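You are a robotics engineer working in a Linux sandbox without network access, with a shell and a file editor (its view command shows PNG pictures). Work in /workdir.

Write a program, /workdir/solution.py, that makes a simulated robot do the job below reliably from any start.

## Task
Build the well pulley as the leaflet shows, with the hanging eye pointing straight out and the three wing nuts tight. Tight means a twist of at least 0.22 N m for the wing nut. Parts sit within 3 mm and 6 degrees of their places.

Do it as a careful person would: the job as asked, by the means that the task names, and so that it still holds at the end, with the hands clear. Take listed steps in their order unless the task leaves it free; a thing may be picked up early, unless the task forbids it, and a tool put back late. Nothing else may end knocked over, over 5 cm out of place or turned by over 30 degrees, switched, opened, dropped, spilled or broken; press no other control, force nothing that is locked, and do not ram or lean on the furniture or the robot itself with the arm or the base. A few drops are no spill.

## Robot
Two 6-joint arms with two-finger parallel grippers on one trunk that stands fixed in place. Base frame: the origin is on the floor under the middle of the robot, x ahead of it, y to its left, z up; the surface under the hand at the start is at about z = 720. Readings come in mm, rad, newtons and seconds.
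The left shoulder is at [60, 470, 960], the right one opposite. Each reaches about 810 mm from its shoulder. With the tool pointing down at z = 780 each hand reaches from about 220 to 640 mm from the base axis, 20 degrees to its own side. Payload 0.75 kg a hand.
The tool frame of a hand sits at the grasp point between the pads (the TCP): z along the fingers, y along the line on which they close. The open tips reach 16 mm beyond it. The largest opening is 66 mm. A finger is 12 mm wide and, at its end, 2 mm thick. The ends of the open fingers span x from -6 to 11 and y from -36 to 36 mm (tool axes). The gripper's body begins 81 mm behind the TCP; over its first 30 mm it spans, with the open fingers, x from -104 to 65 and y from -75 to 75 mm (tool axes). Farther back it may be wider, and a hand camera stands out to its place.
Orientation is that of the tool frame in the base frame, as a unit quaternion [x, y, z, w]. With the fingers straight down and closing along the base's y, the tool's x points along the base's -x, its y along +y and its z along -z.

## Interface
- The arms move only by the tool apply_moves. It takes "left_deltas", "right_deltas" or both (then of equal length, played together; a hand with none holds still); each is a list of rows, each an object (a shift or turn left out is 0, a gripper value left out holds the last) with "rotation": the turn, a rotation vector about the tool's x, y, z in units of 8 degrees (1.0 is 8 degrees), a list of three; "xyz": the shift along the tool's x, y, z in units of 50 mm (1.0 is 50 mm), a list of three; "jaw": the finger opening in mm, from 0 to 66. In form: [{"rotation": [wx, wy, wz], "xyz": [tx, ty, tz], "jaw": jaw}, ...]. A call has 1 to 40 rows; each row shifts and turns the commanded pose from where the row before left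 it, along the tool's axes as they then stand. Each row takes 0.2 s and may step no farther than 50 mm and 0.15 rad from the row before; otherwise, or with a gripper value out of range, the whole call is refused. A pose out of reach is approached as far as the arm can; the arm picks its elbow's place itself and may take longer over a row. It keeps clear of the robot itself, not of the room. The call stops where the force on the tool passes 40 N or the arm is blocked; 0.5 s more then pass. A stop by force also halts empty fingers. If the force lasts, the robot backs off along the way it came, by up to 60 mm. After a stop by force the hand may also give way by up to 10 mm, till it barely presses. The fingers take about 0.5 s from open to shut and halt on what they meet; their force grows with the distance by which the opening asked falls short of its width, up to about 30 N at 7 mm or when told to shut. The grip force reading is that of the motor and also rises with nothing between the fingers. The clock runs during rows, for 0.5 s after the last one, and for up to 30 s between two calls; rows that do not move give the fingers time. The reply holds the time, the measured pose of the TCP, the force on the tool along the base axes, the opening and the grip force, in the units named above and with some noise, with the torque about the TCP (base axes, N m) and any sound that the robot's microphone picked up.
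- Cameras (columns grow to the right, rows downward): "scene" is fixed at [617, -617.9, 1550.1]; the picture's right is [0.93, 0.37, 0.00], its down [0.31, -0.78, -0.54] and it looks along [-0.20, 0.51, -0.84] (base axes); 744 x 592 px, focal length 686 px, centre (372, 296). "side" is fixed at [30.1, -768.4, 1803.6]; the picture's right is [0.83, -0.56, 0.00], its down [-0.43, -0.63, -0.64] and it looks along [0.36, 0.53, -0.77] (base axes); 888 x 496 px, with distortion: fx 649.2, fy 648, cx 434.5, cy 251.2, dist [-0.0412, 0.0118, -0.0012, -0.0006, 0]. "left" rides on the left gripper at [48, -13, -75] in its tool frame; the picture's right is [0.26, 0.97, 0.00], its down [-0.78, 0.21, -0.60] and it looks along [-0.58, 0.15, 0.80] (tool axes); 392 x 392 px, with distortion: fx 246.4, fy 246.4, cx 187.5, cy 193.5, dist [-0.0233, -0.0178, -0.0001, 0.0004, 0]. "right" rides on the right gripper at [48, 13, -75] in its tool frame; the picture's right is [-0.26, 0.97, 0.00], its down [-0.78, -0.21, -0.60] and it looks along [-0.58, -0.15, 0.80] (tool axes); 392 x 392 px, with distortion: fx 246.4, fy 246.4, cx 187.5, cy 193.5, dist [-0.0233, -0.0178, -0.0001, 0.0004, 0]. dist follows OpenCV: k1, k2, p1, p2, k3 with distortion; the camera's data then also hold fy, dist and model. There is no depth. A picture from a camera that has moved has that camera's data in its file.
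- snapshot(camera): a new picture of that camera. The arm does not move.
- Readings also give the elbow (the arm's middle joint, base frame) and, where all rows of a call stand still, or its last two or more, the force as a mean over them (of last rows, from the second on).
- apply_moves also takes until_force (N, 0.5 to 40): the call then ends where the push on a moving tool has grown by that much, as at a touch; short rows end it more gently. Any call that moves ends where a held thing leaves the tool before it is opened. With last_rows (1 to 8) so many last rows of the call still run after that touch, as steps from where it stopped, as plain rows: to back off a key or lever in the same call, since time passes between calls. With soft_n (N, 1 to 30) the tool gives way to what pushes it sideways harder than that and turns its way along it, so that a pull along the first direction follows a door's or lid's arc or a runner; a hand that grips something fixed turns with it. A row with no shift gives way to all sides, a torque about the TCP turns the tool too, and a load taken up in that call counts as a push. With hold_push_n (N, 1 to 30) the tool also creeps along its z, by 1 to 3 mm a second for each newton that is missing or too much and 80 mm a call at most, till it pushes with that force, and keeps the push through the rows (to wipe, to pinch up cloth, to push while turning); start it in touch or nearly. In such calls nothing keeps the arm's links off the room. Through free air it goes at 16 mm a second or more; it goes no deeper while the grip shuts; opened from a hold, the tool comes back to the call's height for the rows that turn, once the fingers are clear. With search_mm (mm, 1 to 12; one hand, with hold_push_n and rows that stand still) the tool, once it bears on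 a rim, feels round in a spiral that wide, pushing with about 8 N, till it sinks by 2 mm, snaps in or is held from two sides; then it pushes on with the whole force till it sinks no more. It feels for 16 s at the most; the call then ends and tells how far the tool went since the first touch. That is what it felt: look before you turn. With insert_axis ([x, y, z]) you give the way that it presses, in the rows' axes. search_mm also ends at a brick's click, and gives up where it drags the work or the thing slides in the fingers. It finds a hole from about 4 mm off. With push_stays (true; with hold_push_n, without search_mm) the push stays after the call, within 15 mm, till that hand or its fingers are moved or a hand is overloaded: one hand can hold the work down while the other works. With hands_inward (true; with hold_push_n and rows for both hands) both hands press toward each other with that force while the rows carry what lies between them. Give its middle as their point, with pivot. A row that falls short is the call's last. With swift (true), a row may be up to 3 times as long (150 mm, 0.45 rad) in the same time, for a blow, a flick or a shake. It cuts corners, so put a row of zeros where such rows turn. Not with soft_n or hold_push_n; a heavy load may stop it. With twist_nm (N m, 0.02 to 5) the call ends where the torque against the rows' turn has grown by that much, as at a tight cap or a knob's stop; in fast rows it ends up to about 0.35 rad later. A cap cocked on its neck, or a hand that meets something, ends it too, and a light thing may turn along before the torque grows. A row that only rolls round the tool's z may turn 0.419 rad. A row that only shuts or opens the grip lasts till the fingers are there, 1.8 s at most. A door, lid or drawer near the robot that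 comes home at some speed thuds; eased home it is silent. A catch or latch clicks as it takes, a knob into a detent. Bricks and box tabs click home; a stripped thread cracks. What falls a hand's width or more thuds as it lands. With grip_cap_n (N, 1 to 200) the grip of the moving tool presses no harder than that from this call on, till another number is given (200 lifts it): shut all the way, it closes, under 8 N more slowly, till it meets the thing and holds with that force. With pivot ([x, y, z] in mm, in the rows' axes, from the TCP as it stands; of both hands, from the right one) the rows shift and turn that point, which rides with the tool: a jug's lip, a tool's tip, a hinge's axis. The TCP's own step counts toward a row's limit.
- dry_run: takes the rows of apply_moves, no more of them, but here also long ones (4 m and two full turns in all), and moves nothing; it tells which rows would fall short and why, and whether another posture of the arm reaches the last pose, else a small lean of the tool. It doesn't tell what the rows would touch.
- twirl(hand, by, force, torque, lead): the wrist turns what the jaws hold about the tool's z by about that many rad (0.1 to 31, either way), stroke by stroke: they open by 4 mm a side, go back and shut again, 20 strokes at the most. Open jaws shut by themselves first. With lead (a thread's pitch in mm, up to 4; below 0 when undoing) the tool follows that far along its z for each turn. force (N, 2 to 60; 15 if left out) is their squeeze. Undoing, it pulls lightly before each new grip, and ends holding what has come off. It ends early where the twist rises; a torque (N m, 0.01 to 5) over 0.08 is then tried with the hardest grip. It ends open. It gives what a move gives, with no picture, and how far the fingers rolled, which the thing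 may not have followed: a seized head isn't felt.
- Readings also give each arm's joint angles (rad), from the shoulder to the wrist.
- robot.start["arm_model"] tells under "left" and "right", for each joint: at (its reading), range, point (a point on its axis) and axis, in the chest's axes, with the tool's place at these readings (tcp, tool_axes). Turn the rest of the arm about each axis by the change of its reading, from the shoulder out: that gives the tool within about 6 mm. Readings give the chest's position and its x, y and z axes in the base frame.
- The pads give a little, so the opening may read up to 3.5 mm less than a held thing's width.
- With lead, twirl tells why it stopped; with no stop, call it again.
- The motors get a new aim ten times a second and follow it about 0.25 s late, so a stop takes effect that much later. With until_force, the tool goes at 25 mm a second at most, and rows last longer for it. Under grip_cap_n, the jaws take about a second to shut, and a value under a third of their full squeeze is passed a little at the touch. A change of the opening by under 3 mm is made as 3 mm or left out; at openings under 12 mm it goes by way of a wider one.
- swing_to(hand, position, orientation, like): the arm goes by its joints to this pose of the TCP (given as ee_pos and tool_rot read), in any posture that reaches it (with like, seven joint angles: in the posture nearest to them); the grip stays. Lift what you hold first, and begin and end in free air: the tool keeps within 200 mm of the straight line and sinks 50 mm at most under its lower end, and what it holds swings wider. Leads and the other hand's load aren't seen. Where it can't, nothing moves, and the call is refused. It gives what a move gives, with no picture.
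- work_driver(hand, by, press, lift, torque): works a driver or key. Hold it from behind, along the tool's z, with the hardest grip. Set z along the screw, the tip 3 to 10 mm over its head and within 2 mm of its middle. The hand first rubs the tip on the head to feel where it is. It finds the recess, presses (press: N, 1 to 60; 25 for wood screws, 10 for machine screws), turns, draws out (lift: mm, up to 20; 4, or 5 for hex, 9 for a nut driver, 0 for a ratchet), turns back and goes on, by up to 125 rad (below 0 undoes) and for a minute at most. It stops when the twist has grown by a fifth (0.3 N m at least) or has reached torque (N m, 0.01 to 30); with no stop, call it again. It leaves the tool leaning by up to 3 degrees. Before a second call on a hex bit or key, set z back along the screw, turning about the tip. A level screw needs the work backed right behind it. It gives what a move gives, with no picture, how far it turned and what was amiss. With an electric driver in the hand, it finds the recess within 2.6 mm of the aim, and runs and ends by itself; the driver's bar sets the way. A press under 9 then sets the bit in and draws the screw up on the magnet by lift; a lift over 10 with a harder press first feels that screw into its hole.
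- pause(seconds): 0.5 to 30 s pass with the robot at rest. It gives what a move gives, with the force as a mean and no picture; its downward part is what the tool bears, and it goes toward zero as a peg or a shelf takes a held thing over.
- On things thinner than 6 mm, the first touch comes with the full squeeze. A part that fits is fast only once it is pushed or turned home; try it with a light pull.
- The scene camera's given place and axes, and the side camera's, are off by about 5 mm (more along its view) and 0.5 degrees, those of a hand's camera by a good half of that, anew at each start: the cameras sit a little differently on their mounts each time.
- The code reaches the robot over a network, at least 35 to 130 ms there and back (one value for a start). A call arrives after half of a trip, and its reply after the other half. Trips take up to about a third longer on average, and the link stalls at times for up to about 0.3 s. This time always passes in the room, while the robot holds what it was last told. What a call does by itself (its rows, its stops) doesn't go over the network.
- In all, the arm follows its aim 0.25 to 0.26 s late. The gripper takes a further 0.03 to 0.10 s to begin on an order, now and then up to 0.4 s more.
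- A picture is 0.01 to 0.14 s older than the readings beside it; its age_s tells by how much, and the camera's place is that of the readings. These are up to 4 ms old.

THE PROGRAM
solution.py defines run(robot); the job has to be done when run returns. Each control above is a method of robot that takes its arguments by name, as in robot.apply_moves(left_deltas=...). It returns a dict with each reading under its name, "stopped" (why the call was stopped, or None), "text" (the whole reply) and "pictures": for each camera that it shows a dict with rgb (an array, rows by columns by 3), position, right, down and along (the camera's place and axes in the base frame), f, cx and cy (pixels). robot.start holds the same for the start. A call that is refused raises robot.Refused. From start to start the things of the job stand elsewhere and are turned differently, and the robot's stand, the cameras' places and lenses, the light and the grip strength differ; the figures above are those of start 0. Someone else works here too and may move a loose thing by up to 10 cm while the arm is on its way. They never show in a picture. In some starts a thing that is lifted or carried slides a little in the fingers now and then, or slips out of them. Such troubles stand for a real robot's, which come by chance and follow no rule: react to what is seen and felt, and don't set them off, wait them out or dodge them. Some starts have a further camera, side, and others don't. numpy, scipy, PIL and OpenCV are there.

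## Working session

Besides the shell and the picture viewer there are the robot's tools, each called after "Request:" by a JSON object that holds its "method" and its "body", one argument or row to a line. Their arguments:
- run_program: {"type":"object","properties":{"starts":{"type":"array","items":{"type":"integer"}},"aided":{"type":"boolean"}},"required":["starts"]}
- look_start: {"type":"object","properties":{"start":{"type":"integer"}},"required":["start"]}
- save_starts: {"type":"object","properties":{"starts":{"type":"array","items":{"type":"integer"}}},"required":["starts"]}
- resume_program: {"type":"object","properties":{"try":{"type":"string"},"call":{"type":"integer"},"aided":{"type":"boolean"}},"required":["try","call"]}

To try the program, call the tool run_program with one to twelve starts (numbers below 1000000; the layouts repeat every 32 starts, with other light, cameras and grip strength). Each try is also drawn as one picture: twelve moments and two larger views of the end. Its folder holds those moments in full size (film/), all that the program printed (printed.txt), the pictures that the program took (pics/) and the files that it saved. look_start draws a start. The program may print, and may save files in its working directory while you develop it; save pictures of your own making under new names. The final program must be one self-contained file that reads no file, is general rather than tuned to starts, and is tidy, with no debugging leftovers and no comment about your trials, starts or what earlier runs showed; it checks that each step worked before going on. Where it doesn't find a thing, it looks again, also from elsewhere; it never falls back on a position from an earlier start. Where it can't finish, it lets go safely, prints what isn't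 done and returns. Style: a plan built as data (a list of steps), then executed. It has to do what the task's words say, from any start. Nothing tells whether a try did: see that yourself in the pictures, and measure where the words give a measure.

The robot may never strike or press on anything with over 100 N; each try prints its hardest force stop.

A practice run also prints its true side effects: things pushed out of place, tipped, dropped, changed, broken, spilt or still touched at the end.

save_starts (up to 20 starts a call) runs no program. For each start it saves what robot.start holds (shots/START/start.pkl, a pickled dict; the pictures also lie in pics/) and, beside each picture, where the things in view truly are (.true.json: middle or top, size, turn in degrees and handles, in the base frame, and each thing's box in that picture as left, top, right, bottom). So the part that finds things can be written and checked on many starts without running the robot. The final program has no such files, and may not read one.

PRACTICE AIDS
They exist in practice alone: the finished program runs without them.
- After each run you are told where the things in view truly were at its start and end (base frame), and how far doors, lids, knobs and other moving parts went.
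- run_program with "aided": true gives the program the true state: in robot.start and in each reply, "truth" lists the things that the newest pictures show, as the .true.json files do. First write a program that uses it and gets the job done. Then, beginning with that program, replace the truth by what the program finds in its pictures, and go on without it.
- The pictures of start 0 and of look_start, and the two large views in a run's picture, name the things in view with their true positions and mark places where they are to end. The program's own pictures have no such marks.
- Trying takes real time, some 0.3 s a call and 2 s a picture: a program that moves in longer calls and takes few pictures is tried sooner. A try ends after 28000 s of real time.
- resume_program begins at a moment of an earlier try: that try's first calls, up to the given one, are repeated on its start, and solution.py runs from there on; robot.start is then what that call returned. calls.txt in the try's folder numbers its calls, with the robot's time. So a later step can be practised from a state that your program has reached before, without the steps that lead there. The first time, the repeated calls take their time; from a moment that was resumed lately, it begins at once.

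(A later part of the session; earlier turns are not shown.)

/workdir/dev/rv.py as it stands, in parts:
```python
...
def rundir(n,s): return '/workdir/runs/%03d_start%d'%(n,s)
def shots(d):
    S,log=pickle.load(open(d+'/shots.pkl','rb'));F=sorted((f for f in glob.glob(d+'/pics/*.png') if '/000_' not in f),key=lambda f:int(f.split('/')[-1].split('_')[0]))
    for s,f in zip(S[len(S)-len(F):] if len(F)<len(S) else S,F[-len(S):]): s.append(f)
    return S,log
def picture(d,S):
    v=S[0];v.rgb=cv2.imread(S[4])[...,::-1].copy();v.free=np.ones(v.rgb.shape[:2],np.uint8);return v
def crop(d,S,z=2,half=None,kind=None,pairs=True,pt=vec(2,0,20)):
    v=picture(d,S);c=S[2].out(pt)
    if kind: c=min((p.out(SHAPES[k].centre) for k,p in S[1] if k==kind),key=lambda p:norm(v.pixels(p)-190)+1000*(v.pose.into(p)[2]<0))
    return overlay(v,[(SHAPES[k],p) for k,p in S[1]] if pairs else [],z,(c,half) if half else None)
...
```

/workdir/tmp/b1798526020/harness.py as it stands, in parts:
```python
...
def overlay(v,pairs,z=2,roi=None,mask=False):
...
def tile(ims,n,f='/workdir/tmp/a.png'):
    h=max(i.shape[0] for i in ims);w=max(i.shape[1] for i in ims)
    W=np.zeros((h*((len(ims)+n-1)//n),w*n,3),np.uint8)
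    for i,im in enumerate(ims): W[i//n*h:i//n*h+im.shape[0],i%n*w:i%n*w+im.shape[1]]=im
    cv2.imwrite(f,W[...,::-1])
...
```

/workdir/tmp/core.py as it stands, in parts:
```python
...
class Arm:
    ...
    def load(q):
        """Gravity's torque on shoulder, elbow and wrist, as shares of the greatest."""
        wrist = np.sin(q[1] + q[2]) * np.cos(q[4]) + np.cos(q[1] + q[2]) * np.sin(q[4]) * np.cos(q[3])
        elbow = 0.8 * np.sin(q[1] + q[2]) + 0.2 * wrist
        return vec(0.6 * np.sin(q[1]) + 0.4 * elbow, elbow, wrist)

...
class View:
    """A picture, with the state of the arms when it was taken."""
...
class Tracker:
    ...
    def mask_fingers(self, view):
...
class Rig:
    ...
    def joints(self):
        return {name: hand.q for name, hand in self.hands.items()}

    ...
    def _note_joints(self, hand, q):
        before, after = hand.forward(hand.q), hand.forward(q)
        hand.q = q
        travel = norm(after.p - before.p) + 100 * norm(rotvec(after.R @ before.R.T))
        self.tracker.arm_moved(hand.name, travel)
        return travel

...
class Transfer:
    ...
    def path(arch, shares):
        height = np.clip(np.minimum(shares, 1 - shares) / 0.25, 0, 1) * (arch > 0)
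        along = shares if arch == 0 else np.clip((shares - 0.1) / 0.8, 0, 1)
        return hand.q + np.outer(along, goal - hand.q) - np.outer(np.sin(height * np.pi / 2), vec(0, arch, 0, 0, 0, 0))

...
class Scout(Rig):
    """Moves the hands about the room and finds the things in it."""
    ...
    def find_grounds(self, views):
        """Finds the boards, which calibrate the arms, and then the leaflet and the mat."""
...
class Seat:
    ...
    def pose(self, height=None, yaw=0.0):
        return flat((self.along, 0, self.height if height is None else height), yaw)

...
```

```bash
cd /workdir; grep -v "lowered left -\?0\.[0-6]" runs/021_start3/log.txt | grep -v "  nut \[.*y-\?[0-9]* t[0-9.]* s.*base" | cut -c1-200 | sed -n '/point the eye/,$p' | head -120
```

```text
[474|99] Done: point the eye straight out. t735 cpu62
[478|101]  inspect nut [ 336 -291  740] y90 t0 s0.74 TRUE[ 340 -290  739] y-90 t0
[478|101]  plan 24 0.0s right cost 0.05 w39 tilt 6 rise 0.0
[495|105]  took w38.7 nut [ 337 -291  785] y-90 t1 s0.86 TRUE[ 340 -291  784] y-89 t0
[511|107]   lowered left 2.8 F11 [-1.4  0.1 51.8] y135 t0.4 s0.79
[512|108]  let go nut [ 413 -118  787] y43 t0 s0.79 TRUE[ 416 -117  786] y43 t0 F11 handtilt 6
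[515|109]  measure True [-0.   0.3 51. ] y140 t0.1 s0.34 TRUE[ 416 -117  786] y43 t0
[519|111]  measure False [-0.7 -0.  51.1] y135 t0.1 s0.75 TRUE[ 416 -117  786] y43 t0
[581|126]   roll 23 q5 1.00 T-0.04 w23.0 stopped in row 27 (right hand): the torque grew by the amount asked; the commanded pose is now the measured one
[617|131]   wrench tilt 2 29/0.02/7/14 29/0.00/10/14 29/0.04/14/14 29/0.07/19/14 31/0.25/16/14 34/0.19/18/14 38/0.22/15/14 41/0.22/15/14 45/0.27/15/14 48/0.36/16/15 50/0.44/16/15 52/0.36/15/15 55/0.33
[618|132]  measure True [-0.4 -0.1 43.4] y110 t0.1 s0.80 TRUE[ 417 -117  778] y16 t0
[618|132] Done: tighten a wing nut over the eye. t973 cpu70
[622|134]  inspect nut [ 336 -350  742] y90 t0 s0.75 TRUE[ 340 -348  739] y-90 t0
[622|134]  plan 24 0.1s right cost 0.03 w39 tilt 6 rise 0.0
[624|135] TROUBLE  the nut is not where it was seen t992 cpu71
[624|135]  recover
[633|139]  inspect nut [ 533 -237  727] y-82 t116 s0.67 TRUE[ 537 -236  726] y99 t117
[633|139]  plan 24 0.0s None
[633|139]  plan 4800 0.1s None
[633|139]  plan 1920 0.1s right cost 5.03 w39 tilt 15 rise 1.5
[653|143]  took w38.7 nut [ 531 -236  770] y-82 t116 s0.67 TRUE[ 536 -235  769] y98 t117
[662|144]   lowered left 2.3 F13
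[662|144]  let go nut [ 466 -361  737] y-75 t90 s0.79 TRUE[ 471 -360  737] y105 t92 F13 handtilt 11
[668|146]  inspect nut [ 463 -362  736] y-75 t116 s0.76 TRUE[ 467 -361  735] y105 t117
[668|146]  plan 24 0.0s None
[668|146]  plan 4800 0.1s None
[668|146]  plan 1920 0.1s right cost 4.13 w39 tilt 2 rise 0.7
[688|150]  took w38.7 nut [ 465 -362  781] y-75 t117 s0.78 TRUE[ 469 -361  781] y105 t117
[698|151]   lowered left 2.2 F10
[698|151]  let go nut [ 465 -361  737] y-75 t90 s0.79 TRUE[ 469 -360  737] y105 t91 F10 handtilt 24
[704|153]  inspect nut [ 461 -362  735] y-74 t115 s0.76 TRUE[ 466 -361  735] y106 t117
[704|153]  plan 24 0.0s None
[704|153]  plan 4800 0.1s None
[704|153]  plan 1920 0.1s right cost 4.26 w39 tilt 1 rise 1.2
[723|157]  took w38.7 nut [ 461 -362  780] y-76 t116 s0.77 TRUE[ 465 -362  779] y105 t117
[732|158]   lowered left 2.1 F10
[732|158]  let go nut [ 466 -361  737] y-75 t90 s0.74 TRUE[ 470 -361  737] y105 t91 F10 handtilt 25
[738|160]  inspect nut [ 461 -362  735] y-74 t117 s0.78 TRUE[ 466 -362  735] y106 t117
[738|160]  plan 24 0.0s None
[738|160]  plan 4800 0.1s None
[738|160]  plan 1920 0.1s right cost 4.26 w39 tilt 3 rise 1.2
[761|164]  took w38.7 nut [ 462 -362  781] y-75 t117 s0.81 TRUE[ 467 -362  781] y106 t117
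[770|165]   lowered left 1.8 F7
[770|165]  let go nut [ 485 -361  737] y-75 t90 s0.73 TRUE[ 489 -361  737] y105 t93 F7 handtilt 24
[772|165] TROUBLE  no grip takes the nut to its stud t1208 cpu82
[772|165]  recover
[781|169]  inspect nut [ 337 -349  739] y90 t0 s0.82 TRUE[ 341 -348  739] y-90 t0
[781|169]  plan 24 0.1s right cost 0.03 w39 tilt 6 rise 0.0
[783|170] TROUBLE  the nut is not where it was seen t1244 cpu85
[783|170]  recover
[792|174]  inspect nut [ 482 -362  736] y-75 t116 s0.77 TRUE[ 486 -362  735] y105 t117
[792|174]  plan 24 0.0s None
[792|174]  plan 4680 0.1s None
[792|174]  plan 1872 0.1s right cost 4.19 w39 tilt 2 rise 0.9
[809|178]  took w38.7 nut [ 483 -361  779] y-75 t117 s0.72 TRUE[ 486 -361  779] y105 t117
[818|179]   lowered left 2.3 F8
[818|179]  let go nut [ 487 -359  737] y-75 t90 s0.76 TRUE[ 490 -360  737] y105 t90 F8 handtilt 25
[824|181]  inspect nut [ 483 -361  735] y-75 t116 s0.77 TRUE[ 486 -361  735] y106 t117
[824|181]  plan 24 0.0s None
[824|181]  plan 4680 0.1s None
[824|181]  plan 1872 0.1s right cost 4.21 w39 tilt 2 rise 1.0
[840|185]  took w38.7 nut [ 485 -362  782] y-75 t117 s0.75 TRUE[ 488 -363  781] y106 t117
[848|186]   lowered left 2.5 F7
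[848|186]  let go nut [ 487 -360  738] y-75 t90 s0.76 TRUE[ 490 -360  737] y105 t91 F7 handtilt 24
[854|188]  inspect nut [ 483 -360  735] y-76 t113 s0.75 TRUE[ 487 -361  735] y104 t117
[854|188]  plan 24 0.0s None
[854|188]  plan 4680 0.1s None
[854|188]  plan 1872 0.1s right cost 4.20 w39 tilt 1 rise 1.0
[874|192]  took w38.7 nut [ 484 -362  781] y-76 t116 s0.69 TRUE[ 488 -363  780] y105 t117
[883|193]   lowered left 1.8 F8
[883|193]  let go nut [ 487 -359  737] y-75 t90 s0.76 TRUE[ 490 -360  737] y105 t94 F8 handtilt 26
[889|195]  inspect nut [ 483 -360  735] y-75 t114 s0.78 TRUE[ 487 -360  735] y105 t117
[889|195]  plan 24 0.0s None
[889|195]  plan 4680 0.0s None
[889|195]  plan 1872 0.1s right cost 4.17 w39 tilt 0 rise 0.8
[908|199]   hold moved 0.9 mm 6 deg s0.81 w38.7
[908|199]  took w38.7 nut [ 484 -361  780] y-74 t122 s0.81 TRUE[ 487 -361  779] y105 t117
[918|200]   lowered left 1.7 F10
[918|200]  let go nut [ 486 -360  737] y-75 t90 s0.77 TRUE[ 489 -361  737] y105 t90 F10 handtilt 30
[920|200] TROUBLE  no grip takes the nut to its stud t1446 cpu95
[920|200]  recover
[929|204]  inspect nut [ 338 -348  739] y90 t0 s0.82 TRUE[ 341 -348  739] y-90 t0
[929|204]  plan 24 0.0s right cost 0.04 w39 tilt 6 rise 0.0
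[943|208]  took w38.7 nut [ 340 -347  787] y-90 t1 s0.83 TRUE[ 341 -348  786] y-90 t0
[945|209]   hold moved 3.4 mm 2 deg s0.87 w38.7
[957|210]   lowered left 5.3 F12 [-1.2  0.9 54.3] y135 t0.7 s0.82
[966|212]   lowered left 5.1 F7 [-1.6  0.7 54.1] y135 t0.4 s0.81
[980|214]   lowered left 0.9 F7 [-1.3  0.1 49.9] y135 t0.3 s0.86
[981|215]  let go nut [419 -43 785] y42 t0 s0.74 TRUE[422 -43 786] y42 t0 F7 handtilt 6
[984|216]  measure True [ 0.  -0.2 51. ] y136 t0.1 s0.71 TRUE[422 -43 786] y42 t0
[1063|231]   roll 23 q5 1.11 T0.03 w23.0 stopped in row 28 (right hand): the torque grew by the amount asked; the commanded pose is now the measured one
[1113|236]   wrench tilt 1 33/-0.01/0/14 33/-0.07/4/14 33/-0.05/8/14 33/-0.05/11/14 33/-0.06/15/14 33/-0.03/19/14 36/0.00/19/14 39/0.15/18/14 43/0.20/19/14 46/0.17/18/14 50/0.22/19/14 53/0.24/18/14 56
[1114|237]  measure True [ 0.  -0.  44.1] y81 t0.1 s0.66 TRUE[423 -40 778] y-14 t0
[1114|237] Done: tighten a wing nut over the wheel. t1732 cpu106
[1118|239]  inspect nut [ 483 -361  736] y-78 t117 s0.79 TRUE[ 486 -361  735] y103 t117
[1118|239]  plan 24 0.0s None
[1118|239]  plan 4680 0.1s None
[1118|239]  plan 1872 0.1s right cost 4.26 w39 tilt 3 rise 0.9
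[1138|243]  took w38.7 nut [ 484 -361  780] y-77 t117 s0.71 TRUE[ 487 -361  780] y103 t118
[1147|244]   lowered left 2.2 F8
[1147|244]  let go nut [ 488 -360  737] y-75 t90 s0.78 TRUE[ 491 -361  737] y105 t90 F8 handtilt 24
[1153|246]  inspect nut [ 484 -361  735] y-75 t115 s0.73 TRUE[ 487 -362  735] y105 t117
[1153|246]  plan 24 0.0s None
[1153|246]  plan 4680 0.1s None
[1153|246]  plan 1872 0.1s right cost 4.24 w39 tilt 1 rise 0.9
[1170|250]   hold moved 1.4 mm 6 deg s0.79 w38.7
[1170|250]  took w38.7 nut [ 485 -361  780] y-74 t121 s0.79 TRUE[ 488 -362  780] y105 t117
[1180|251]   lowered left 3.1 F8
[1180|251]  let go nut [ 487 -360  738] y-75 t90 s0.74 TRUE[ 489 -361  738] y104 t86 F8 handtilt 30
[1186|253]  inspect nut [ 482 -362  735] y-77 t116 s0.78 TRUE[ 485 -362  735] y103 t117
[1186|253]  plan 24 0.0s None
[1186|253]  plan 4680 0.1s None
[1186|253]  plan 1872 0.1s right cost 4.33 w39 tilt 2 rise 1.2
[1205|257]  took w38.7 nut [ 484 -362  779] y-76 t117 s0.75 TRUE[ 486 -363  779] y104 t118
[1214|258]   lowered left 1.8 F8
[1214|258]  let go nut [ 488 -359  737] y-75 t90 s0.75 TRUE[ 490 -360  737] y105 t91 F8 handtilt 25
[1220|260]  inspect nut [ 484 -360  735] y-76 t114 s0.76 TRUE[ 486 -360  735] y105 t117
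[1220|260]  plan 24 0.0s None
[1220|260]  plan 4680 0.1s None
[1220|260]  plan 1872 0.1s right cost 4.28 w39 tilt 0 rise 1.0
```

```bash
cd /workdir/dev; cat > q.py <<'E'
from rv import *
d=rundir(21,3);S,L=shots(d)
ims=[]
for i in (135,170,205,109):
    ims+=[crop(d,S[i-1],4,140,'nut' if i==109 else None,pairs=p,pt=vec(2,0,45)) for p in (False,True)]
tile(ims,4)
E
python3 q.py; cd ..;  grep -v "lowered left -\?0\.[0-6]" runs/021_start20/log.txt | grep -v "  nut \[.*y-\?[0-9]* t[0-9.]* s.*base" | cut -c1-170 | head -150
```

```text
[0|0]  raster 0
[26|12]  look_over
[37|17]    studded strap [450 144 753] y-14 t1 s0.00 TRUE[439 141 753] y-15 t0
[37|17]    drilled strap [424 399 740] y5 t3 s0.00 TRUE[415 395 739] y5 t0
[37|17]    wheel [435 284 742] y5 t1 s0.00 TRUE[424 281 742] y-85 t0
[37|17]    eye [ 485 -263  745] y-84 t4 s0.00 TRUE[ 489 -265  745] y-86 t5
[37|17]    washer [ 413 -240  740] y6 t0 s0.00 TRUE[ 417 -241  739] y-86 t0
[37|17]    washer [ 417 -298  740] y-7 t0 s0.00 TRUE[ 421 -299  739] y-86 t0
[37|17]    bush [ 470 -199  743] y-8 t0 s0.00 TRUE[ 475 -199  742] y-165 t0
[37|17]    sleeve [ 289 -243  728] y92 t89 s0.00 TRUE[ 294 -242  728] y92 t90
[37|17]    nut [ 452 -349  728] y-91 t103 s0.00 TRUE[ 456 -349  728] y-90 t90
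[37|17]    nut [ 325 -150  729] y59 t80 s0.00 TRUE[ 330 -151  728] y58 t87
[37|17]    nut [ 354 -318  736] y58 t119 s0.00 TRUE[ 358 -318  735] y57 t117
[37|17] Done: find the kit. t102 cpu32
[42|19]  inspect studded strap [449 144 751] y-14 t1 s0.88 TRUE[439 141 753] y-15 t0
[42|19]  plan 351 0.1s left cost 0.16 w8 tilt 5 rise 0.0
[61|23]  took w7.6 studded strap [448 147 769] y-14 t0 s0.95 TRUE[438 143 771] y-14 t0
[68|24]  let go studded strap [399  -4 750] y-89 t0 s0.96 TRUE[387  -8 753] y-90 t1 F0 handtilt 5
[74|26]  inspect studded strap [398  -5 752] y-89 t0 s0.89 TRUE[387  -8 753] y-90 t0
[74|26] Done: lay the studded strap on the mat. t180 cpu34
[79|28]  inspect washer [ 411 -239  740] y-2 t0 s0.89 TRUE[ 417 -241  739] y-86 t0
[79|28]  plan 24 1.0s right cost 0.30 w28 tilt 0 rise 0.0
[91|32]  took w26.5 washer [ 413 -237  784] y-78 t1 s0.83 TRUE[ 419 -239  783] y-86 t0
[93|33] TROUBLE  the studded strap is not where it was seen t229 cpu37
[93|33]  recover
[102|34]  let go washer [ 413 -237  739] y-92 t1 s0.85 TRUE[ 419 -239  739] y-101 t0 F15 handtilt 1
[112|38]  inspect washer [ 416 -297  739] y-1 t0 s0.93 TRUE[ 421 -298  739] y-86 t0
[112|38]  plan 24 1.0s right cost 0.23 w28 tilt 0 rise 0.0
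[129|42]  took w26.5 washer [ 416 -297  783] y-76 t1 s0.77 TRUE[ 421 -299  783] y-86 t0
[139|44]   lowered left -1.7 F2 [ 0.3  0.3 47.3] y150 t0.2 s0.90
[155|45]  let go washer [378  -5 735] y61 t0 s0.81 TRUE[387  -7 734] y51 t0 F3 handtilt 1
[159|46]  measure True [ 0.2 -0.4  4. ] y150 t0.0 s0.56 TRUE[387  -7 731] y51 t0
[159|46] Done: put a washer on the middle stud. t336 cpu42
[170|51]  inspect bush None
[170|51]  look_over
[185|58]  inspect bush [ 440 -247  742] y0 t0 s0.92 TRUE[ 446 -250  742] y-165 t0
[185|58]  plan 24 3.3s right cost 0.52 w16 tilt 0 rise 0.0
[202|62]  took w14.9 bush [ 440 -250  785] y-46 t1 s0.91 TRUE[ 446 -252  784] y-166 t0
[240|65]  let go bush [379  -5 746] y-89 t0 s0.97 TRUE[387  -7 747] y152 t2 F5 handtilt 2
[243|66]  measure True [-0.1 -0.2  7.9] y-0 t0.1 s0.88 TRUE[387  -7 746] y152 t0
[243|66] Done: put the bush on the middle stud. t489 cpu51
[248|68]  inspect wheel [433 284 743] y5 t1 s0.81 TRUE[424 281 742] y-85 t0
[248|68]  plan 24 0.1s left cost 0.04 w30 tilt 1 rise 0.0
[264|72]  took w29.4 wheel [432 285 785] y-84 t1 s0.87 TRUE[424 282 785] y-85 t0
[267|73] TROUBLE  the studded strap is not where it was seen t539 cpu52
[267|73]  recover
[276|74]   lowered left 2.3 F7
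[276|74]  let go wheel [455 143 738] y120 t0 s0.88 TRUE[444 139 738] y119 t1 F7 handtilt 1
[286|78]  inspect wheel [454 142 738] y30 t0 s0.80 TRUE[444 139 738] y119 t0
[286|78]  plan 24 0.1s left cost 0.03 w30 tilt 6 rise 0.0
[303|82]  took w29.4 wheel [454 141 778] y-60 t0 s0.84 TRUE[445 138 778] y119 t1
[325|86]   lowered left 4.7 F6 [ 1.4  1.  33.7] y-90 t0.5 s0.80
[343|89]   hold moved 1.6 mm 12 deg s0.73 w29.4
[349|89]   lowered left 14.2 F8 [-1.4  2.6 22.2] y-90 t0.3 s0.73
[349|89]  let go wheel [401  -3 760] y-179 t0 s0.73 TRUE[390  -6 760] y-2 t2 F8 handtilt 22
[352|90]  measure True [0.  0.4 8.3] y-91 t0.8 s0.93 TRUE[389  -5 746] y-1 t0
[352|90] Done: put the wheel on the bush. t659 cpu59
[357|92]  inspect washer [ 413 -237  739] y-4 t0 s0.93 TRUE[ 419 -239  739] y-101 t0
[357|92]  plan 24 0.9s right cost 0.31 w28 tilt 0 rise 0.0
[371|96]  took w26.5 washer [ 414 -239  785] y-79 t1 s0.82 TRUE[ 420 -241  784] y-100 t0
[373|97] TROUBLE  the studded strap is not where it was seen t710 cpu62
[373|97]  recover
[383|98]   lowered left 2.4 F12
[383|98]  let go washer [ 415 -237  740] y-79 t1 s0.81 TRUE[ 421 -239  739] y-100 t1 F12 handtilt 0
[393|102]  inspect washer [ 415 -237  739] y-0 t0 s0.94 TRUE[ 421 -239  739] y-100 t0
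[393|102]  plan 24 0.8s right cost 0.20 w28 tilt 0 rise 0.0
[408|106]  took w26.7 washer [ 415 -238  783] y-75 t1 s0.86 TRUE[ 421 -240  783] y-100 t1
[422|108]   lowered left -1.2 F3 [ 0.4 -0.6 47.8] y-30 t0.1 s0.79
[427|109]  let go washer [381  -3 766] y-119 t0 s0.84 TRUE[390  -5 765] y-143 t2 F2 handtilt 1
[430|110]  measure True [-0.2  0.1 35.2] y-30 t0.2 s0.81 TRUE[389  -5 762] y-143 t0
[430|110] Done: put the second washer on the middle stud. t804 cpu67
[434|112]  inspect sleeve [ 288 -242  728] y93 t90 s0.90 TRUE[ 294 -242  728] y92 t90
[434|112]  plan 24 0.8s right cost 3.27 w16 tilt 30 rise 0.0
[449|116]  took w14.6 sleeve [ 289 -242  774] y-87 t89 s0.96 TRUE[ 295 -243  773] y90 t91
[467|118]   lowered left -0.8 F4 [-0.2 -1.3 48.2] y0 t0.0 s1.00
[488|119]  let go sleeve [378  71 750] y-89 t0 s0.96 TRUE[389  69 751] y14 t179 F5 handtilt 59
[491|120]  measure True [ 0.  0. 37.] y0 t0.0 s0.27 TRUE[388  69 747] y13 t180
[496|122]  measure False [-0.1 -0.1  4. ] y0 t0.1 s0.45 TRUE[388  69 747] y13 t180
[496|122] Done: put the sleeve on one end stud. t913 cpu71
[501|124]  inspect eye [ 484 -260  745] y-85 t6 s0.87 TRUE[ 489 -265  744] y-86 t6
[501|124]  plan 1 0.1s right cost 0.02 w21 tilt 0 rise 0.0
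[516|128]  took w20.5 eye [ 484 -261  788] y-85 t5 s0.96 TRUE[ 489 -266  788] y-86 t5
[524|130]   lowered left 5.1 F7 [ 0.2  0.6 54.1] y0 t0.2 s0.92
[549|133]  let go eye [ 384 -105  746] y-89 t0 s0.92 TRUE[ 391 -109  746] y-90 t1 F2 handtilt 4
[552|134]  measure True [-0.8  0.2  4. ] y-0 t0.2 s0.90 TRUE[ 391 -109  746] y-90 t2
[552|134] Done: put the eye on the other end stud. t995 cpu74
[557|136]  inspect drilled strap [422 399 739] y5 t1 s0.93 TRUE[415 396 739] y4 t0
[557|136]  plan 2 0.0s left cost 0.11 w44 tilt 1 rise 0.0
[571|140]  took w43.7 drilled strap [422 402 785] y-174 t0 s0.96 TRUE[415 399 785] y5 t0
[573|141] TROUBLE  the studded strap is not where it was seen t1039 cpu75
[573|141]  recover
[584|142]   lowered left 1.8 F13
[584|142]  let go drilled strap [424 400 739] y-175 t2 s0.97 TRUE[416 396 739] y5 t1 F13 handtilt 3
[594|146]  inspect drilled strap [424 400 739] y5 t0 s0.78 TRUE[417 396 739] y5 t0
[594|146]  plan 2 0.0s left cost 0.13 w44 tilt 6 rise 0.0
[610|150]  took w43.7 drilled strap [426 402 783] y-174 t1 s0.97 TRUE[418 399 784] y5 t0
[636|153]   lowered left 2.2 F7 [ 0.7  1.3 41.2] y-180 t0.4 s0.97
[636|153]  let go drilled strap [402  -5 767] y92 t0 s0.97 TRUE[391  -9 768] y-89 t0 F7 handtilt 6
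[639|154]  measure True [-0.1  0.6 41.5] y180 t0.4 s0.98 TRUE[391  -9 768] y-89 t0
[643|156]  measure False [ 0.3  0.9 40.4] y-180 t0.1 s0.93 TRUE[391  -9 768] y-89 t0
[643|156] Done: put the drilled strap on the studs. t1156 cpu79
[648|158]  measure False [ 0.2 -0.1  4.1] y-26 t0.1 s0.40 TRUE[ 392 -111  746] y-89 t2
[650|159] TROUBLE  the eye is not where it was seen t1182 cpu80
[650|159]  recover
[659|163]  measure False [-1.1 -0.2  4.3] y-1 t0.0 s0.92 TRUE[ 392 -111  746] y-89 t2
[659|163] Done: point the eye straight out. t1202 cpu84
[663|165]  inspect nut [ 323 -149  728] y59 t86 s0.81 TRUE[ 330 -151  728] y59 t86
[663|165]  plan 24 0.1s None
[663|165]  plan 4800 0.2s None
[663|165]  plan 1920 0.2s None
[663|165] TROUBLE  no grip takes the nut from where it lies t1212 cpu85
[663|165]  recover
[674|169]  inspect nut [ 452 -346  728] y-89 t90 s0.83 TRUE[ 456 -349  728] y-90 t90
[674|169]  plan 24 0.0s None
[674|169]  plan 4800 0.1s None
[674|169]  plan 1920 0.1s None
[674|169] TROUBLE  no grip takes the nut from where it lies t1253 cpu88
[674|169]  recover
[683|173]  inspect nut [ 354 -317  735] y57 t117 s0.83 TRUE[ 358 -318  735] y57 t117
[683|173]  plan 24 0.0s None
[683|173]  plan 4800 0.3s right cost 4.78 w39 tilt 39 rise 2.7
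[683|173]  plan 1920 0.2s right cost 4.45 w39 tilt 3 rise 1.2
[703|177]   hold moved 1.8 mm 5 deg s0.81 w38.9
[703|177]  took w38.9 nut [ 354 -316  782] y62 t116 s0.81 TRUE[ 358 -318  781] y63 t117
[713|178]   lowered left 1.7 F7
[713|178]  let go nut [ 498 -302  737] y-75 t90 s0.83 TRUE[ 503 -304  737] y-75 t92 F7 handtilt 23
[719|180]  inspect nut [ 495 -303  736] y-73 t117 s0.86 TRUE[ 499 -306  735] y-73 t117
[719|180]  plan 24 0.0s None
[719|180]  plan 4800 0.1s None
[719|180]  plan 1920 0.1s right cost 4.22 w39 tilt 3 rise 1.0
[739|184]  took w38.9 nut [ 494 -302  781] y-76 t118 s0.75 TRUE[ 499 -305  779] y-77 t117
[749|185]  let go nut [ 498 -301  736] y-75 t90 s0.82 TRUE[ 502 -304  736] y-75 t100 F9 handtilt 25
[755|187]  inspect nut [ 496 -303  735] y-75 t117 s0.83 TRUE[ 501 -306  735] y-75 t117
[755|187]  plan 24 0.0s None
[755|187]  plan 4800 0.1s None
[755|187]  plan 1920 0.1s right cost 4.32 w39 tilt 3 rise 1.4
[780|191]   hold moved 2.5 mm 7 deg s0.87 w38.9
[780|191]  took w38.9 nut [ 499 -304  782] y-77 t125 s0.87 TRUE[ 504 -307  780] y-77 t118
[790|192]   lowered left 3.2 F11
[790|192]  let go nut [ 476 -283  738] y-75 t90 s0.72 TRUE[ 481 -286  737] y-76 t90 F11 handtilt 31
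[796|194]  inspect nut [ 472 -285  735] y-75 t116 s0.82 TRUE[ 477 -288  735] y-75 t117
[796|194]  plan 24 0.0s None
[796|194]  plan 4800 0.1s None
[796|194]  plan 1920 0.1s right cost 4.36 w39 tilt 2 rise 1.5
[816|198]   hold moved 1.9 mm 1 deg s0.81 w38.9
[816|198]  took w38.9 nut [ 474 -283  779] y-77 t116 s0.81 TRUE[ 479 -286  779] y-77 t118
[829|199]  let go nut [ 498 -302  736] y-75 t90 s0.81 TRUE[ 503 -305  737] y-76 t93 F7 handtilt 23
[831|199] TROUBLE  no grip takes the nut to its stud t1494 cpu100
[831|199]  recover
[840|203]  inspect nut [ 326 -151  728] y68 t91 s0.76 TRUE[ 333 -152  728] y67 t90
```

View /workdir/tmp/a.png

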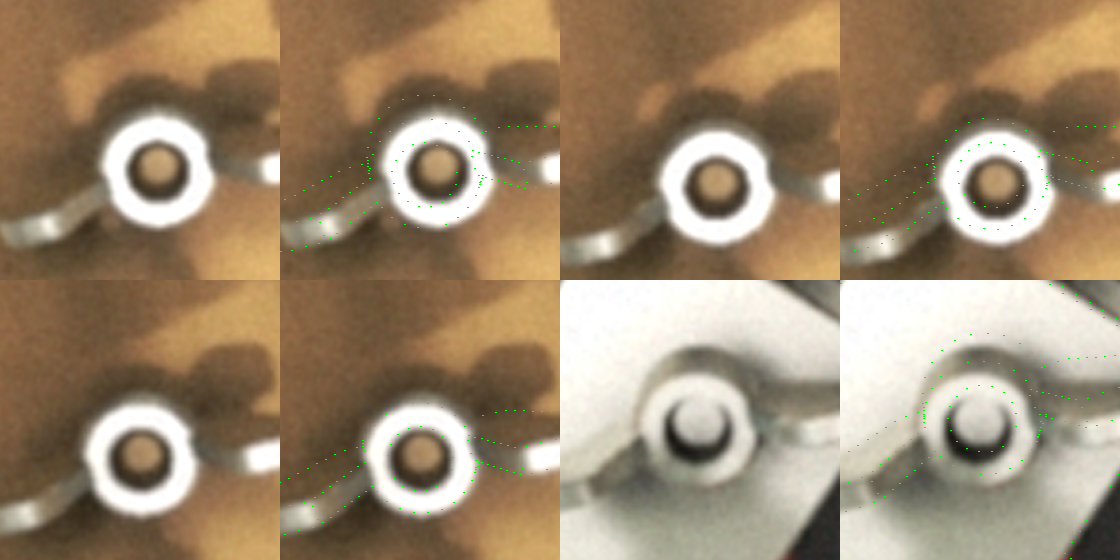

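```bash
cd /workdir/dev; cat > q.py <<'E'
from rv import *
d=rundir(21,20);S,L=shots(d)
pairs=S[17][1]
ims=[]
for i in (2,3,4,5,8,9,10,11):
    s=S[i];v=picture(d,s)
    ims.append(cv2.resize(overlay(v,[(SHAPES[k],p) for k,p in pairs[:4]],1),None,fx=1,fy=1))
tile(ims,4)
for k,p in pairs[:4]: print(k,p.p,p.yaw/DEG)
for n,k,kw,x in L:
    if n<30 and 'truth' in x:
        for t in x['truth']:
            if t['name'] in('rubber work mat','wheel board','small parts board','leaflet'): T=globals().setdefault('TT',{});T[t['name']]=(t['centre'],t['yaw'])
print(TT)
E
python3 q.py
```

```text
mat [456.4  27.7 720. ] -89.38430001326348
parts board [ 415.9 -238.1  720. ] -85.08744496898073
wheel board [429.4 328.3 720. ] -84.91935789935273
leaflet [550.1  46.7 720. ] -92.63420077964251
{'rubber work mat': ([465.0, 25.0, 722.0], -90.0), 'wheel board': ([421.0, 326.0, 729.0], -85.0), 'leaflet': ([650.0, 40.0, 853.0], -90.0), 'small parts board': ([422.0, -240.0, 732.0], -86.0)}
```

View /workdir/tmp/a.png

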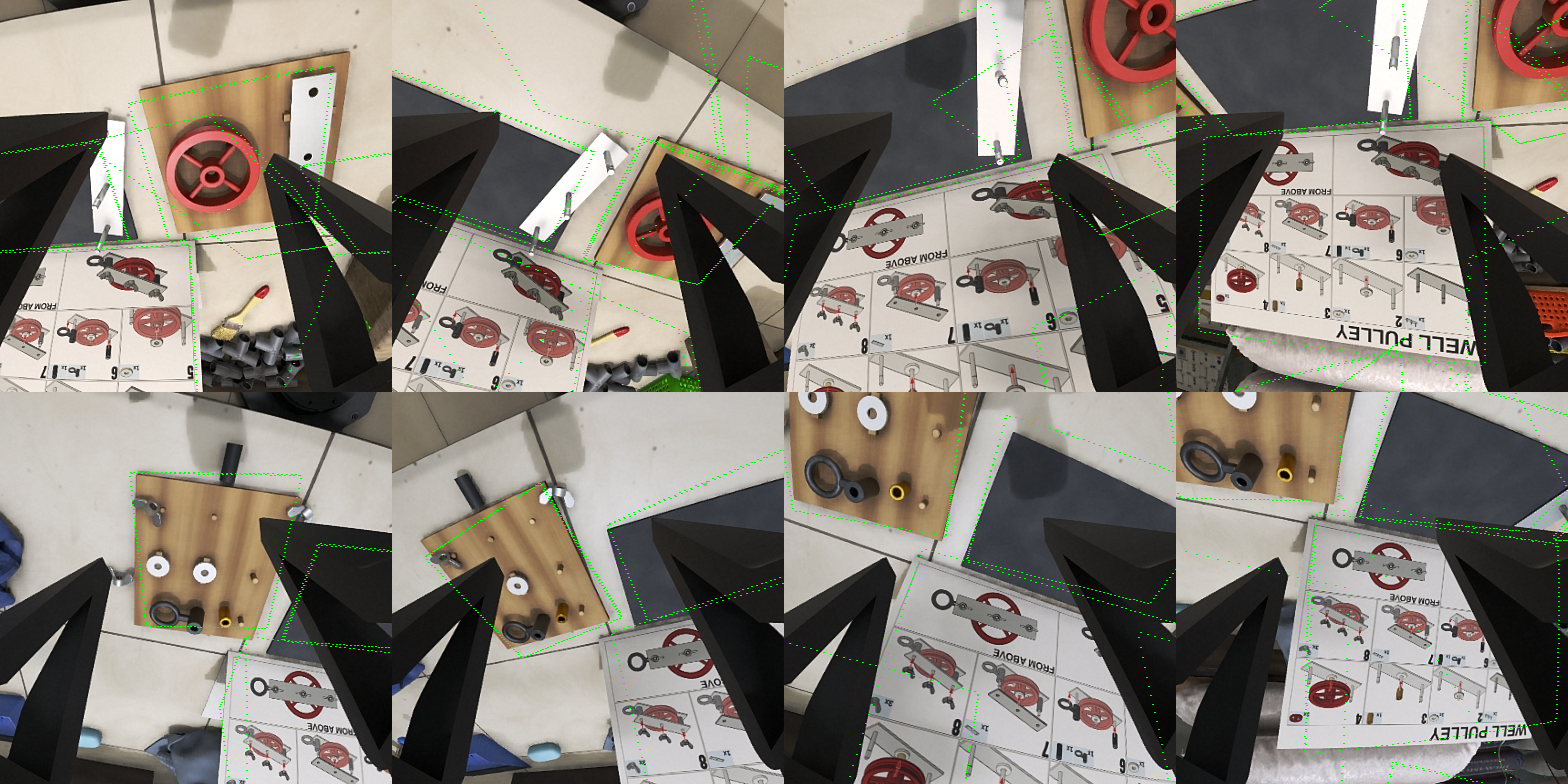

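```bash
cd /workdir/dev; ls ../runs/021_start20/pics | head -8; cat ../runs/021_start20/pics/$(ls ../runs/021_start20/pics | grep json | sed -n 6p); cat >> rv.py <<'E'
import json
class Fake:
    Refused=RuntimeError
    def __init__(s,start): s.start=start
def start_of(d):
    if os.path.exists(d+'/start.pkl'): return pickle.load(open(d+'/start.pkl','rb'))
    return pickle.load(open('/workdir/shots/%d/start.pkl'%(int(d.split('start')[-1])%32),'rb'))
def refeed(rig,s):
    "a view rebuilt from a logged shot"
    w=s[0];pic=dict(rgb=cv2.imread(s[4])[...,::-1].copy(),position=w.pose.p,right=w.pose.R[:,0],down=w.pose.R[:,1],along=w.pose.R[:,2],f=w.f[0],fy=w.f[1],cx=w.middle[0]+.5,cy=w.middle[1]+.5,dist=w.dist)
    for n,h in rig.hands.items(): rig._note_joints(h,w.joints[n])
    v=View(w.name,pic,w.joints,w.jaws);rig.tracker.mask_fingers(v);return v
def truths(L,upto=1e9):
    T={}
    for n,k,kw,x in L:
        if n<=upto:
            for t in x.get('truth',[]): T[t['name']]=t
    return T
E
cat > q.py <<'E'
from rv import *
d=rundir(21,20);S,L=shots(d)
rig=Scout(Fake(start_of(d)));views=[refeed(rig,s) for s in S[:12]]
up=rig.tracker.update
def u(views,things=None,rough=False):
    up(views,things,rough);print(len(views),[(t.kind,t.pose.p[:2],round(t.support,2),int(t.shown)) for t in things],'\n   L',(rig.left.errors/Arm.SPREAD)[:16],'\n   R',(rig.right.errors/Arm.SPREAD)[:16])
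rig.tracker.update=u
rig.find_grounds(views)
tile([overlay(views[i],[(t.shape,t.pose) for t in rig.tracker.things[:3]],1) for i in (2,3,4,5,8,9,10,11)],4)
E
python3 q.py
```

```text
000_left.json
000_left.png
000_right.json
000_right.png
000_scene.json
000_scene.png
000_side.json
000_side.png
{"position": [411.2, 257.3, 1009.2], "right": [-0.7025, 0.7109, 0.0315], "down": [0.6167, 0.5861, 0.5255], "along": [0.3552, 0.3886, -0.8502], "f": 246.4, "cx": 187.5, "cy": 193.5, "fy": 246.4, "dist": [-0.0233, -0.0178, -0.0001, 0.0004, 0], "model": "radial", "age_s": 0.034}12 [('parts board', array([ 416.9, -240.1]), np.float64(0.96), 3295), ('wheel board', array([429.6, 329. ]), np.float64(0.95), 3053)] 
   L [ 1.5  0.4 -0.5 -0.9 -1.2  0.6  0.6 -0.4 -0.6  0.2 -0.1  0.1  0.3 -0.3  0.7 -0.5] 
   R [ 1.3  0.5 -0.8 -1.   1.  -1.4 -0.  -0.2  0.4 -0.3  0.1 -0.1 -0.2  0.5  0.   0.5]
6 [('mat', array([459. ,  25.4]), np.float64(0.89), 2088)] 
   L [ 1.5  0.4 -0.5 -0.9 -1.2  0.6  0.6 -0.4 -0.6  0.3 -0.1  0.1  0.2 -0.3  0.7 -0.5] 
   R [ 1.3  0.4 -0.6 -1.   1.  -1.4  0.  -0.2  0.4 -0.4  0.1 -0.1 -0.3  0.3  0.   0.4]
6 [('mat', array([459. ,  25.4]), np.float64(0.3), 2104)] 
   L [ 1.5  0.4 -0.5 -0.9 -1.2  0.6  0.6 -0.4 -0.6  0.3 -0.1  0.1  0.2 -0.3  0.7 -0.5] 
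   R [ 1.3  0.4 -0.6 -1.   1.  -1.4  0.  -0.2  0.4 -0.4  0.1 -0.1 -0.3  0.3  0.   0.4]
12 [] 
   L [ 1.5  0.4 -0.5 -0.9 -1.2  0.6  0.6 -0.4 -0.6  0.3 -0.1  0.1  0.2 -0.3  0.7 -0.5] 
   R [ 1.3  0.4 -0.6 -1.   1.  -1.4  0.  -0.2  0.4 -0.4  0.1 -0.1 -0.3  0.3  0.   0.4]
```

View /workdir/tmp/a.png

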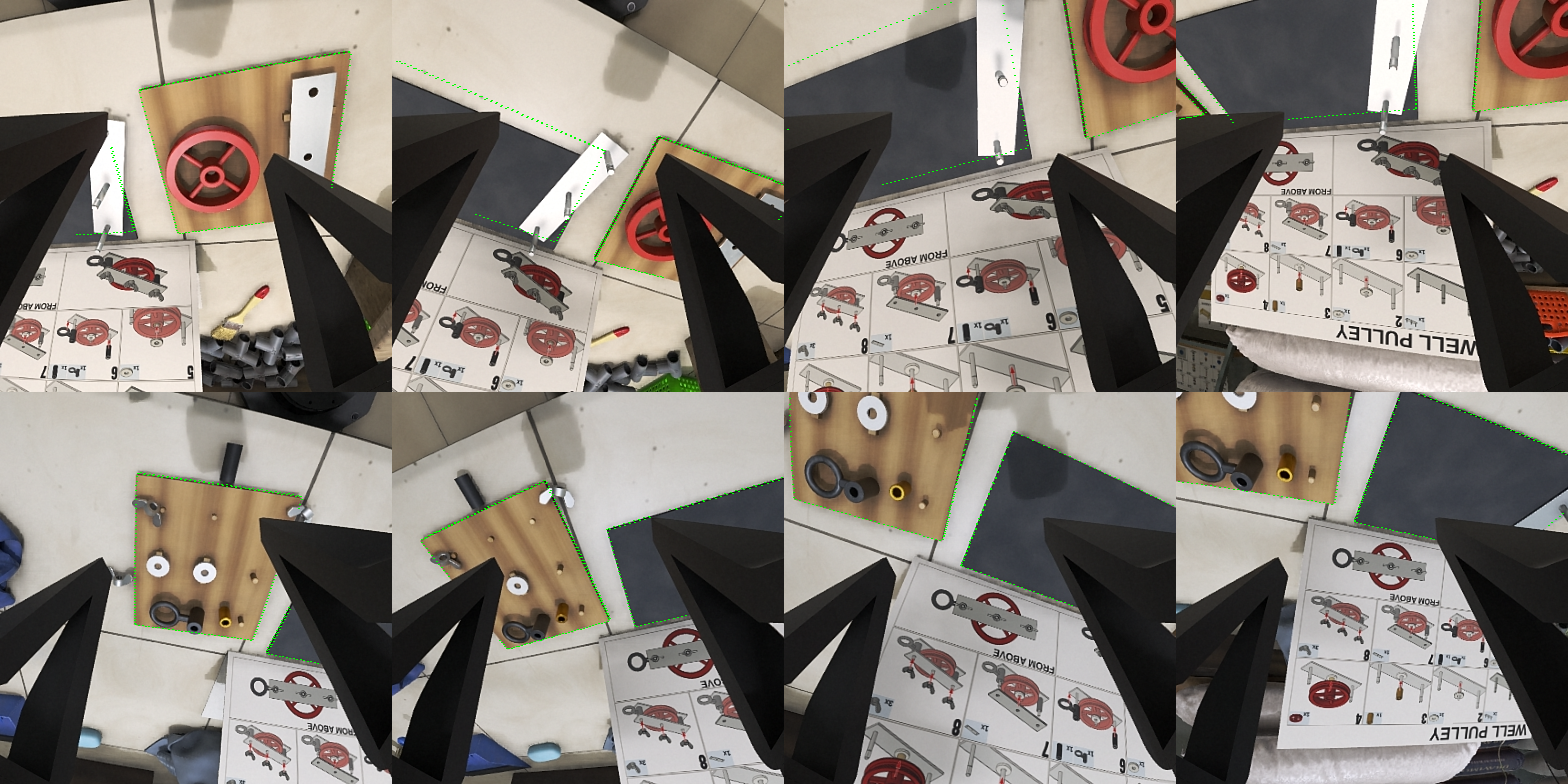

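```bash
cd /workdir/dev; cat > q.py <<'E'
from rv import *
np.set_printoptions(precision=2)
for r,st in ((21,20),(21,21),(21,3),(21,4),(21,12)):
  d=rundir(r,st);S,L=shots(d)
  rig=Scout(Fake(start_of(d)));views=[refeed(rig,s) for s in S[:12]]
  up=rig.tracker.update
  def u(views,things=None,rough=False):
    p0=[t.pose.p[:2] for t in things]
    up(views,things,rough);sd=np.sqrt(np.diag(rig.tracker.cov))
    if things: print(len(views),[(t.kind,p,t.pose.p[:2],round(float(t.support),2),sd[t.slot][:2]) for t,p in zip(things,p0)],'waist',rig.left.errors[0]/DEG,rig.right.errors[0]/DEG,sd[[0,28]]/DEG)
  rig.tracker.update=u
  rig.find_grounds(views)
  T=truths(L,40);print([T[k]['centre'][:2] for k in('small parts board','wheel board','rubber work mat')])
E
python3 q.py | sed 's/array//g'
```

```text
12 [('parts board', ([ 410., -236.]), ([ 416.91, -240.07]), 0.96, ([1.84, 2.11])), ('wheel board', ([414., 340.]), ([429.6 , 329.02]), 0.95, ([1.54, 1.74]))] waist 1.2113200294245623 1.0082442671759224 [0.21 0.33]
6 [('mat', ([458.,  24.]), ([459.04,  25.44]), 0.89, ([2.68, 2.16]))] waist 1.2068000190082078 1.0235136350249912 [0.2  0.31]
6 [('mat', ([459.04,  25.44]), ([459.04,  25.44]), 0.3, ([2.68, 2.16]))] waist 1.2068000190082078 1.0235136350249912 [0.2  0.31]
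[[422.0, -240.0], [421.0, 326.0], [465.0, 25.0]]
12 [('parts board', ([ 430., -292.]), ([ 407.73, -286.58]), 0.92, ([2.52, 3.5 ])), ('wheel board', ([422., 252.]), ([426.67, 260.74]), 0.85, ([2.74, 3.82]))] waist 0.1377664769238564 -0.4071663115464401 [0.59 0.57]
6 [('mat', ([450., -20.]), ([456.85, -21.85]), 0.78, ([3.8 , 3.17]))] waist 0.8048945724334214 -0.573063497820561 [0.49 0.45]
6 [('mat', ([456.85, -21.85]), ([460.01, -25.26]), 0.94, ([1.28, 1.55]))] waist -0.22256975802812826 -0.9647129925151635 [0.17 0.16]
[[415.0, -290.0], [430.0, 259.0], [465.0, -25.0]]
12 [('parts board', ([ 430., -292.]), ([ 407.62, -283.92]), 0.94, ([2.51, 3.44])), ('wheel board', ([402., 280.]), ([399.91, 281.02]), 0.96, ([2.64, 3.72]))] waist -0.0705119722509935 -0.12982769683570958 [0.61 0.56]
6 [('mat', ([410., -36.]), ([412.31, -37.43]), 0.93, ([3.69, 2.89]))] waist 0.3955138453597815 -0.4489831744393372 [0.52 0.45]
6 [('mat', ([412.31, -37.43]), ([418.36, -42.79]), 0.94, ([1.27, 1.5 ]))] waist -0.41764397070443515 -1.1947121632785536 [0.16 0.16]
[[415.0, -290.0], [401.0, 281.0], [422.0, -42.0]]
12 [('parts board', ([ 502., -296.]), ([ 518.59, -291.52]), 0.94, ([1.55, 2.05])), ('wheel board', ([534., 264.]), ([534.88, 252.9 ]), 0.94, ([1.8, 2.6]))] waist 0.24781138066515074 0.2511589299544787 [0.31 0.22]
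6 [('mat', ([550., -32.]), ([558.02, -32.34]), 0.88, ([1.74, 2.07]))] waist 0.2173716401940159 0.3376601911799114 [0.27 0.21]
6 [('mat', ([558.02, -32.34]), ([558.56, -31.97]), 0.92, ([1.33, 1.76]))] waist 0.5694525174071446 0.2924211828914106 [0.17 0.17]
[[515.0, -290.0], [531.0, 258.0], [554.0, -31.0]]
12 [('parts board', ([ 466., -200.]), ([ 467.38, -189.6 ]), 0.92, ([3.26, 4.08])), ('wheel board', ([466., 360.]), ([459.86, 361.99]), 0.85, ([2.05, 3.96]))] waist 0.1275984655479771 -0.2571722921513998 [0.57 0.57]
6 [('mat', ([506.,  72.]), ([514.9 ,  76.32]), 0.87, ([4.26, 3.47]))] waist 0.2724630007218863 0.025830358532858845 [0.48 0.43]
6 [('mat', ([514.9 ,  76.32]), ([513.04,  78.65]), 0.83, ([1.32, 1.63]))] waist 0.46172020530026053 0.22662994279830923 [0.17 0.17]
[[465.0, -190.0], [465.0, 360.0], [515.0, 75.0]]
```

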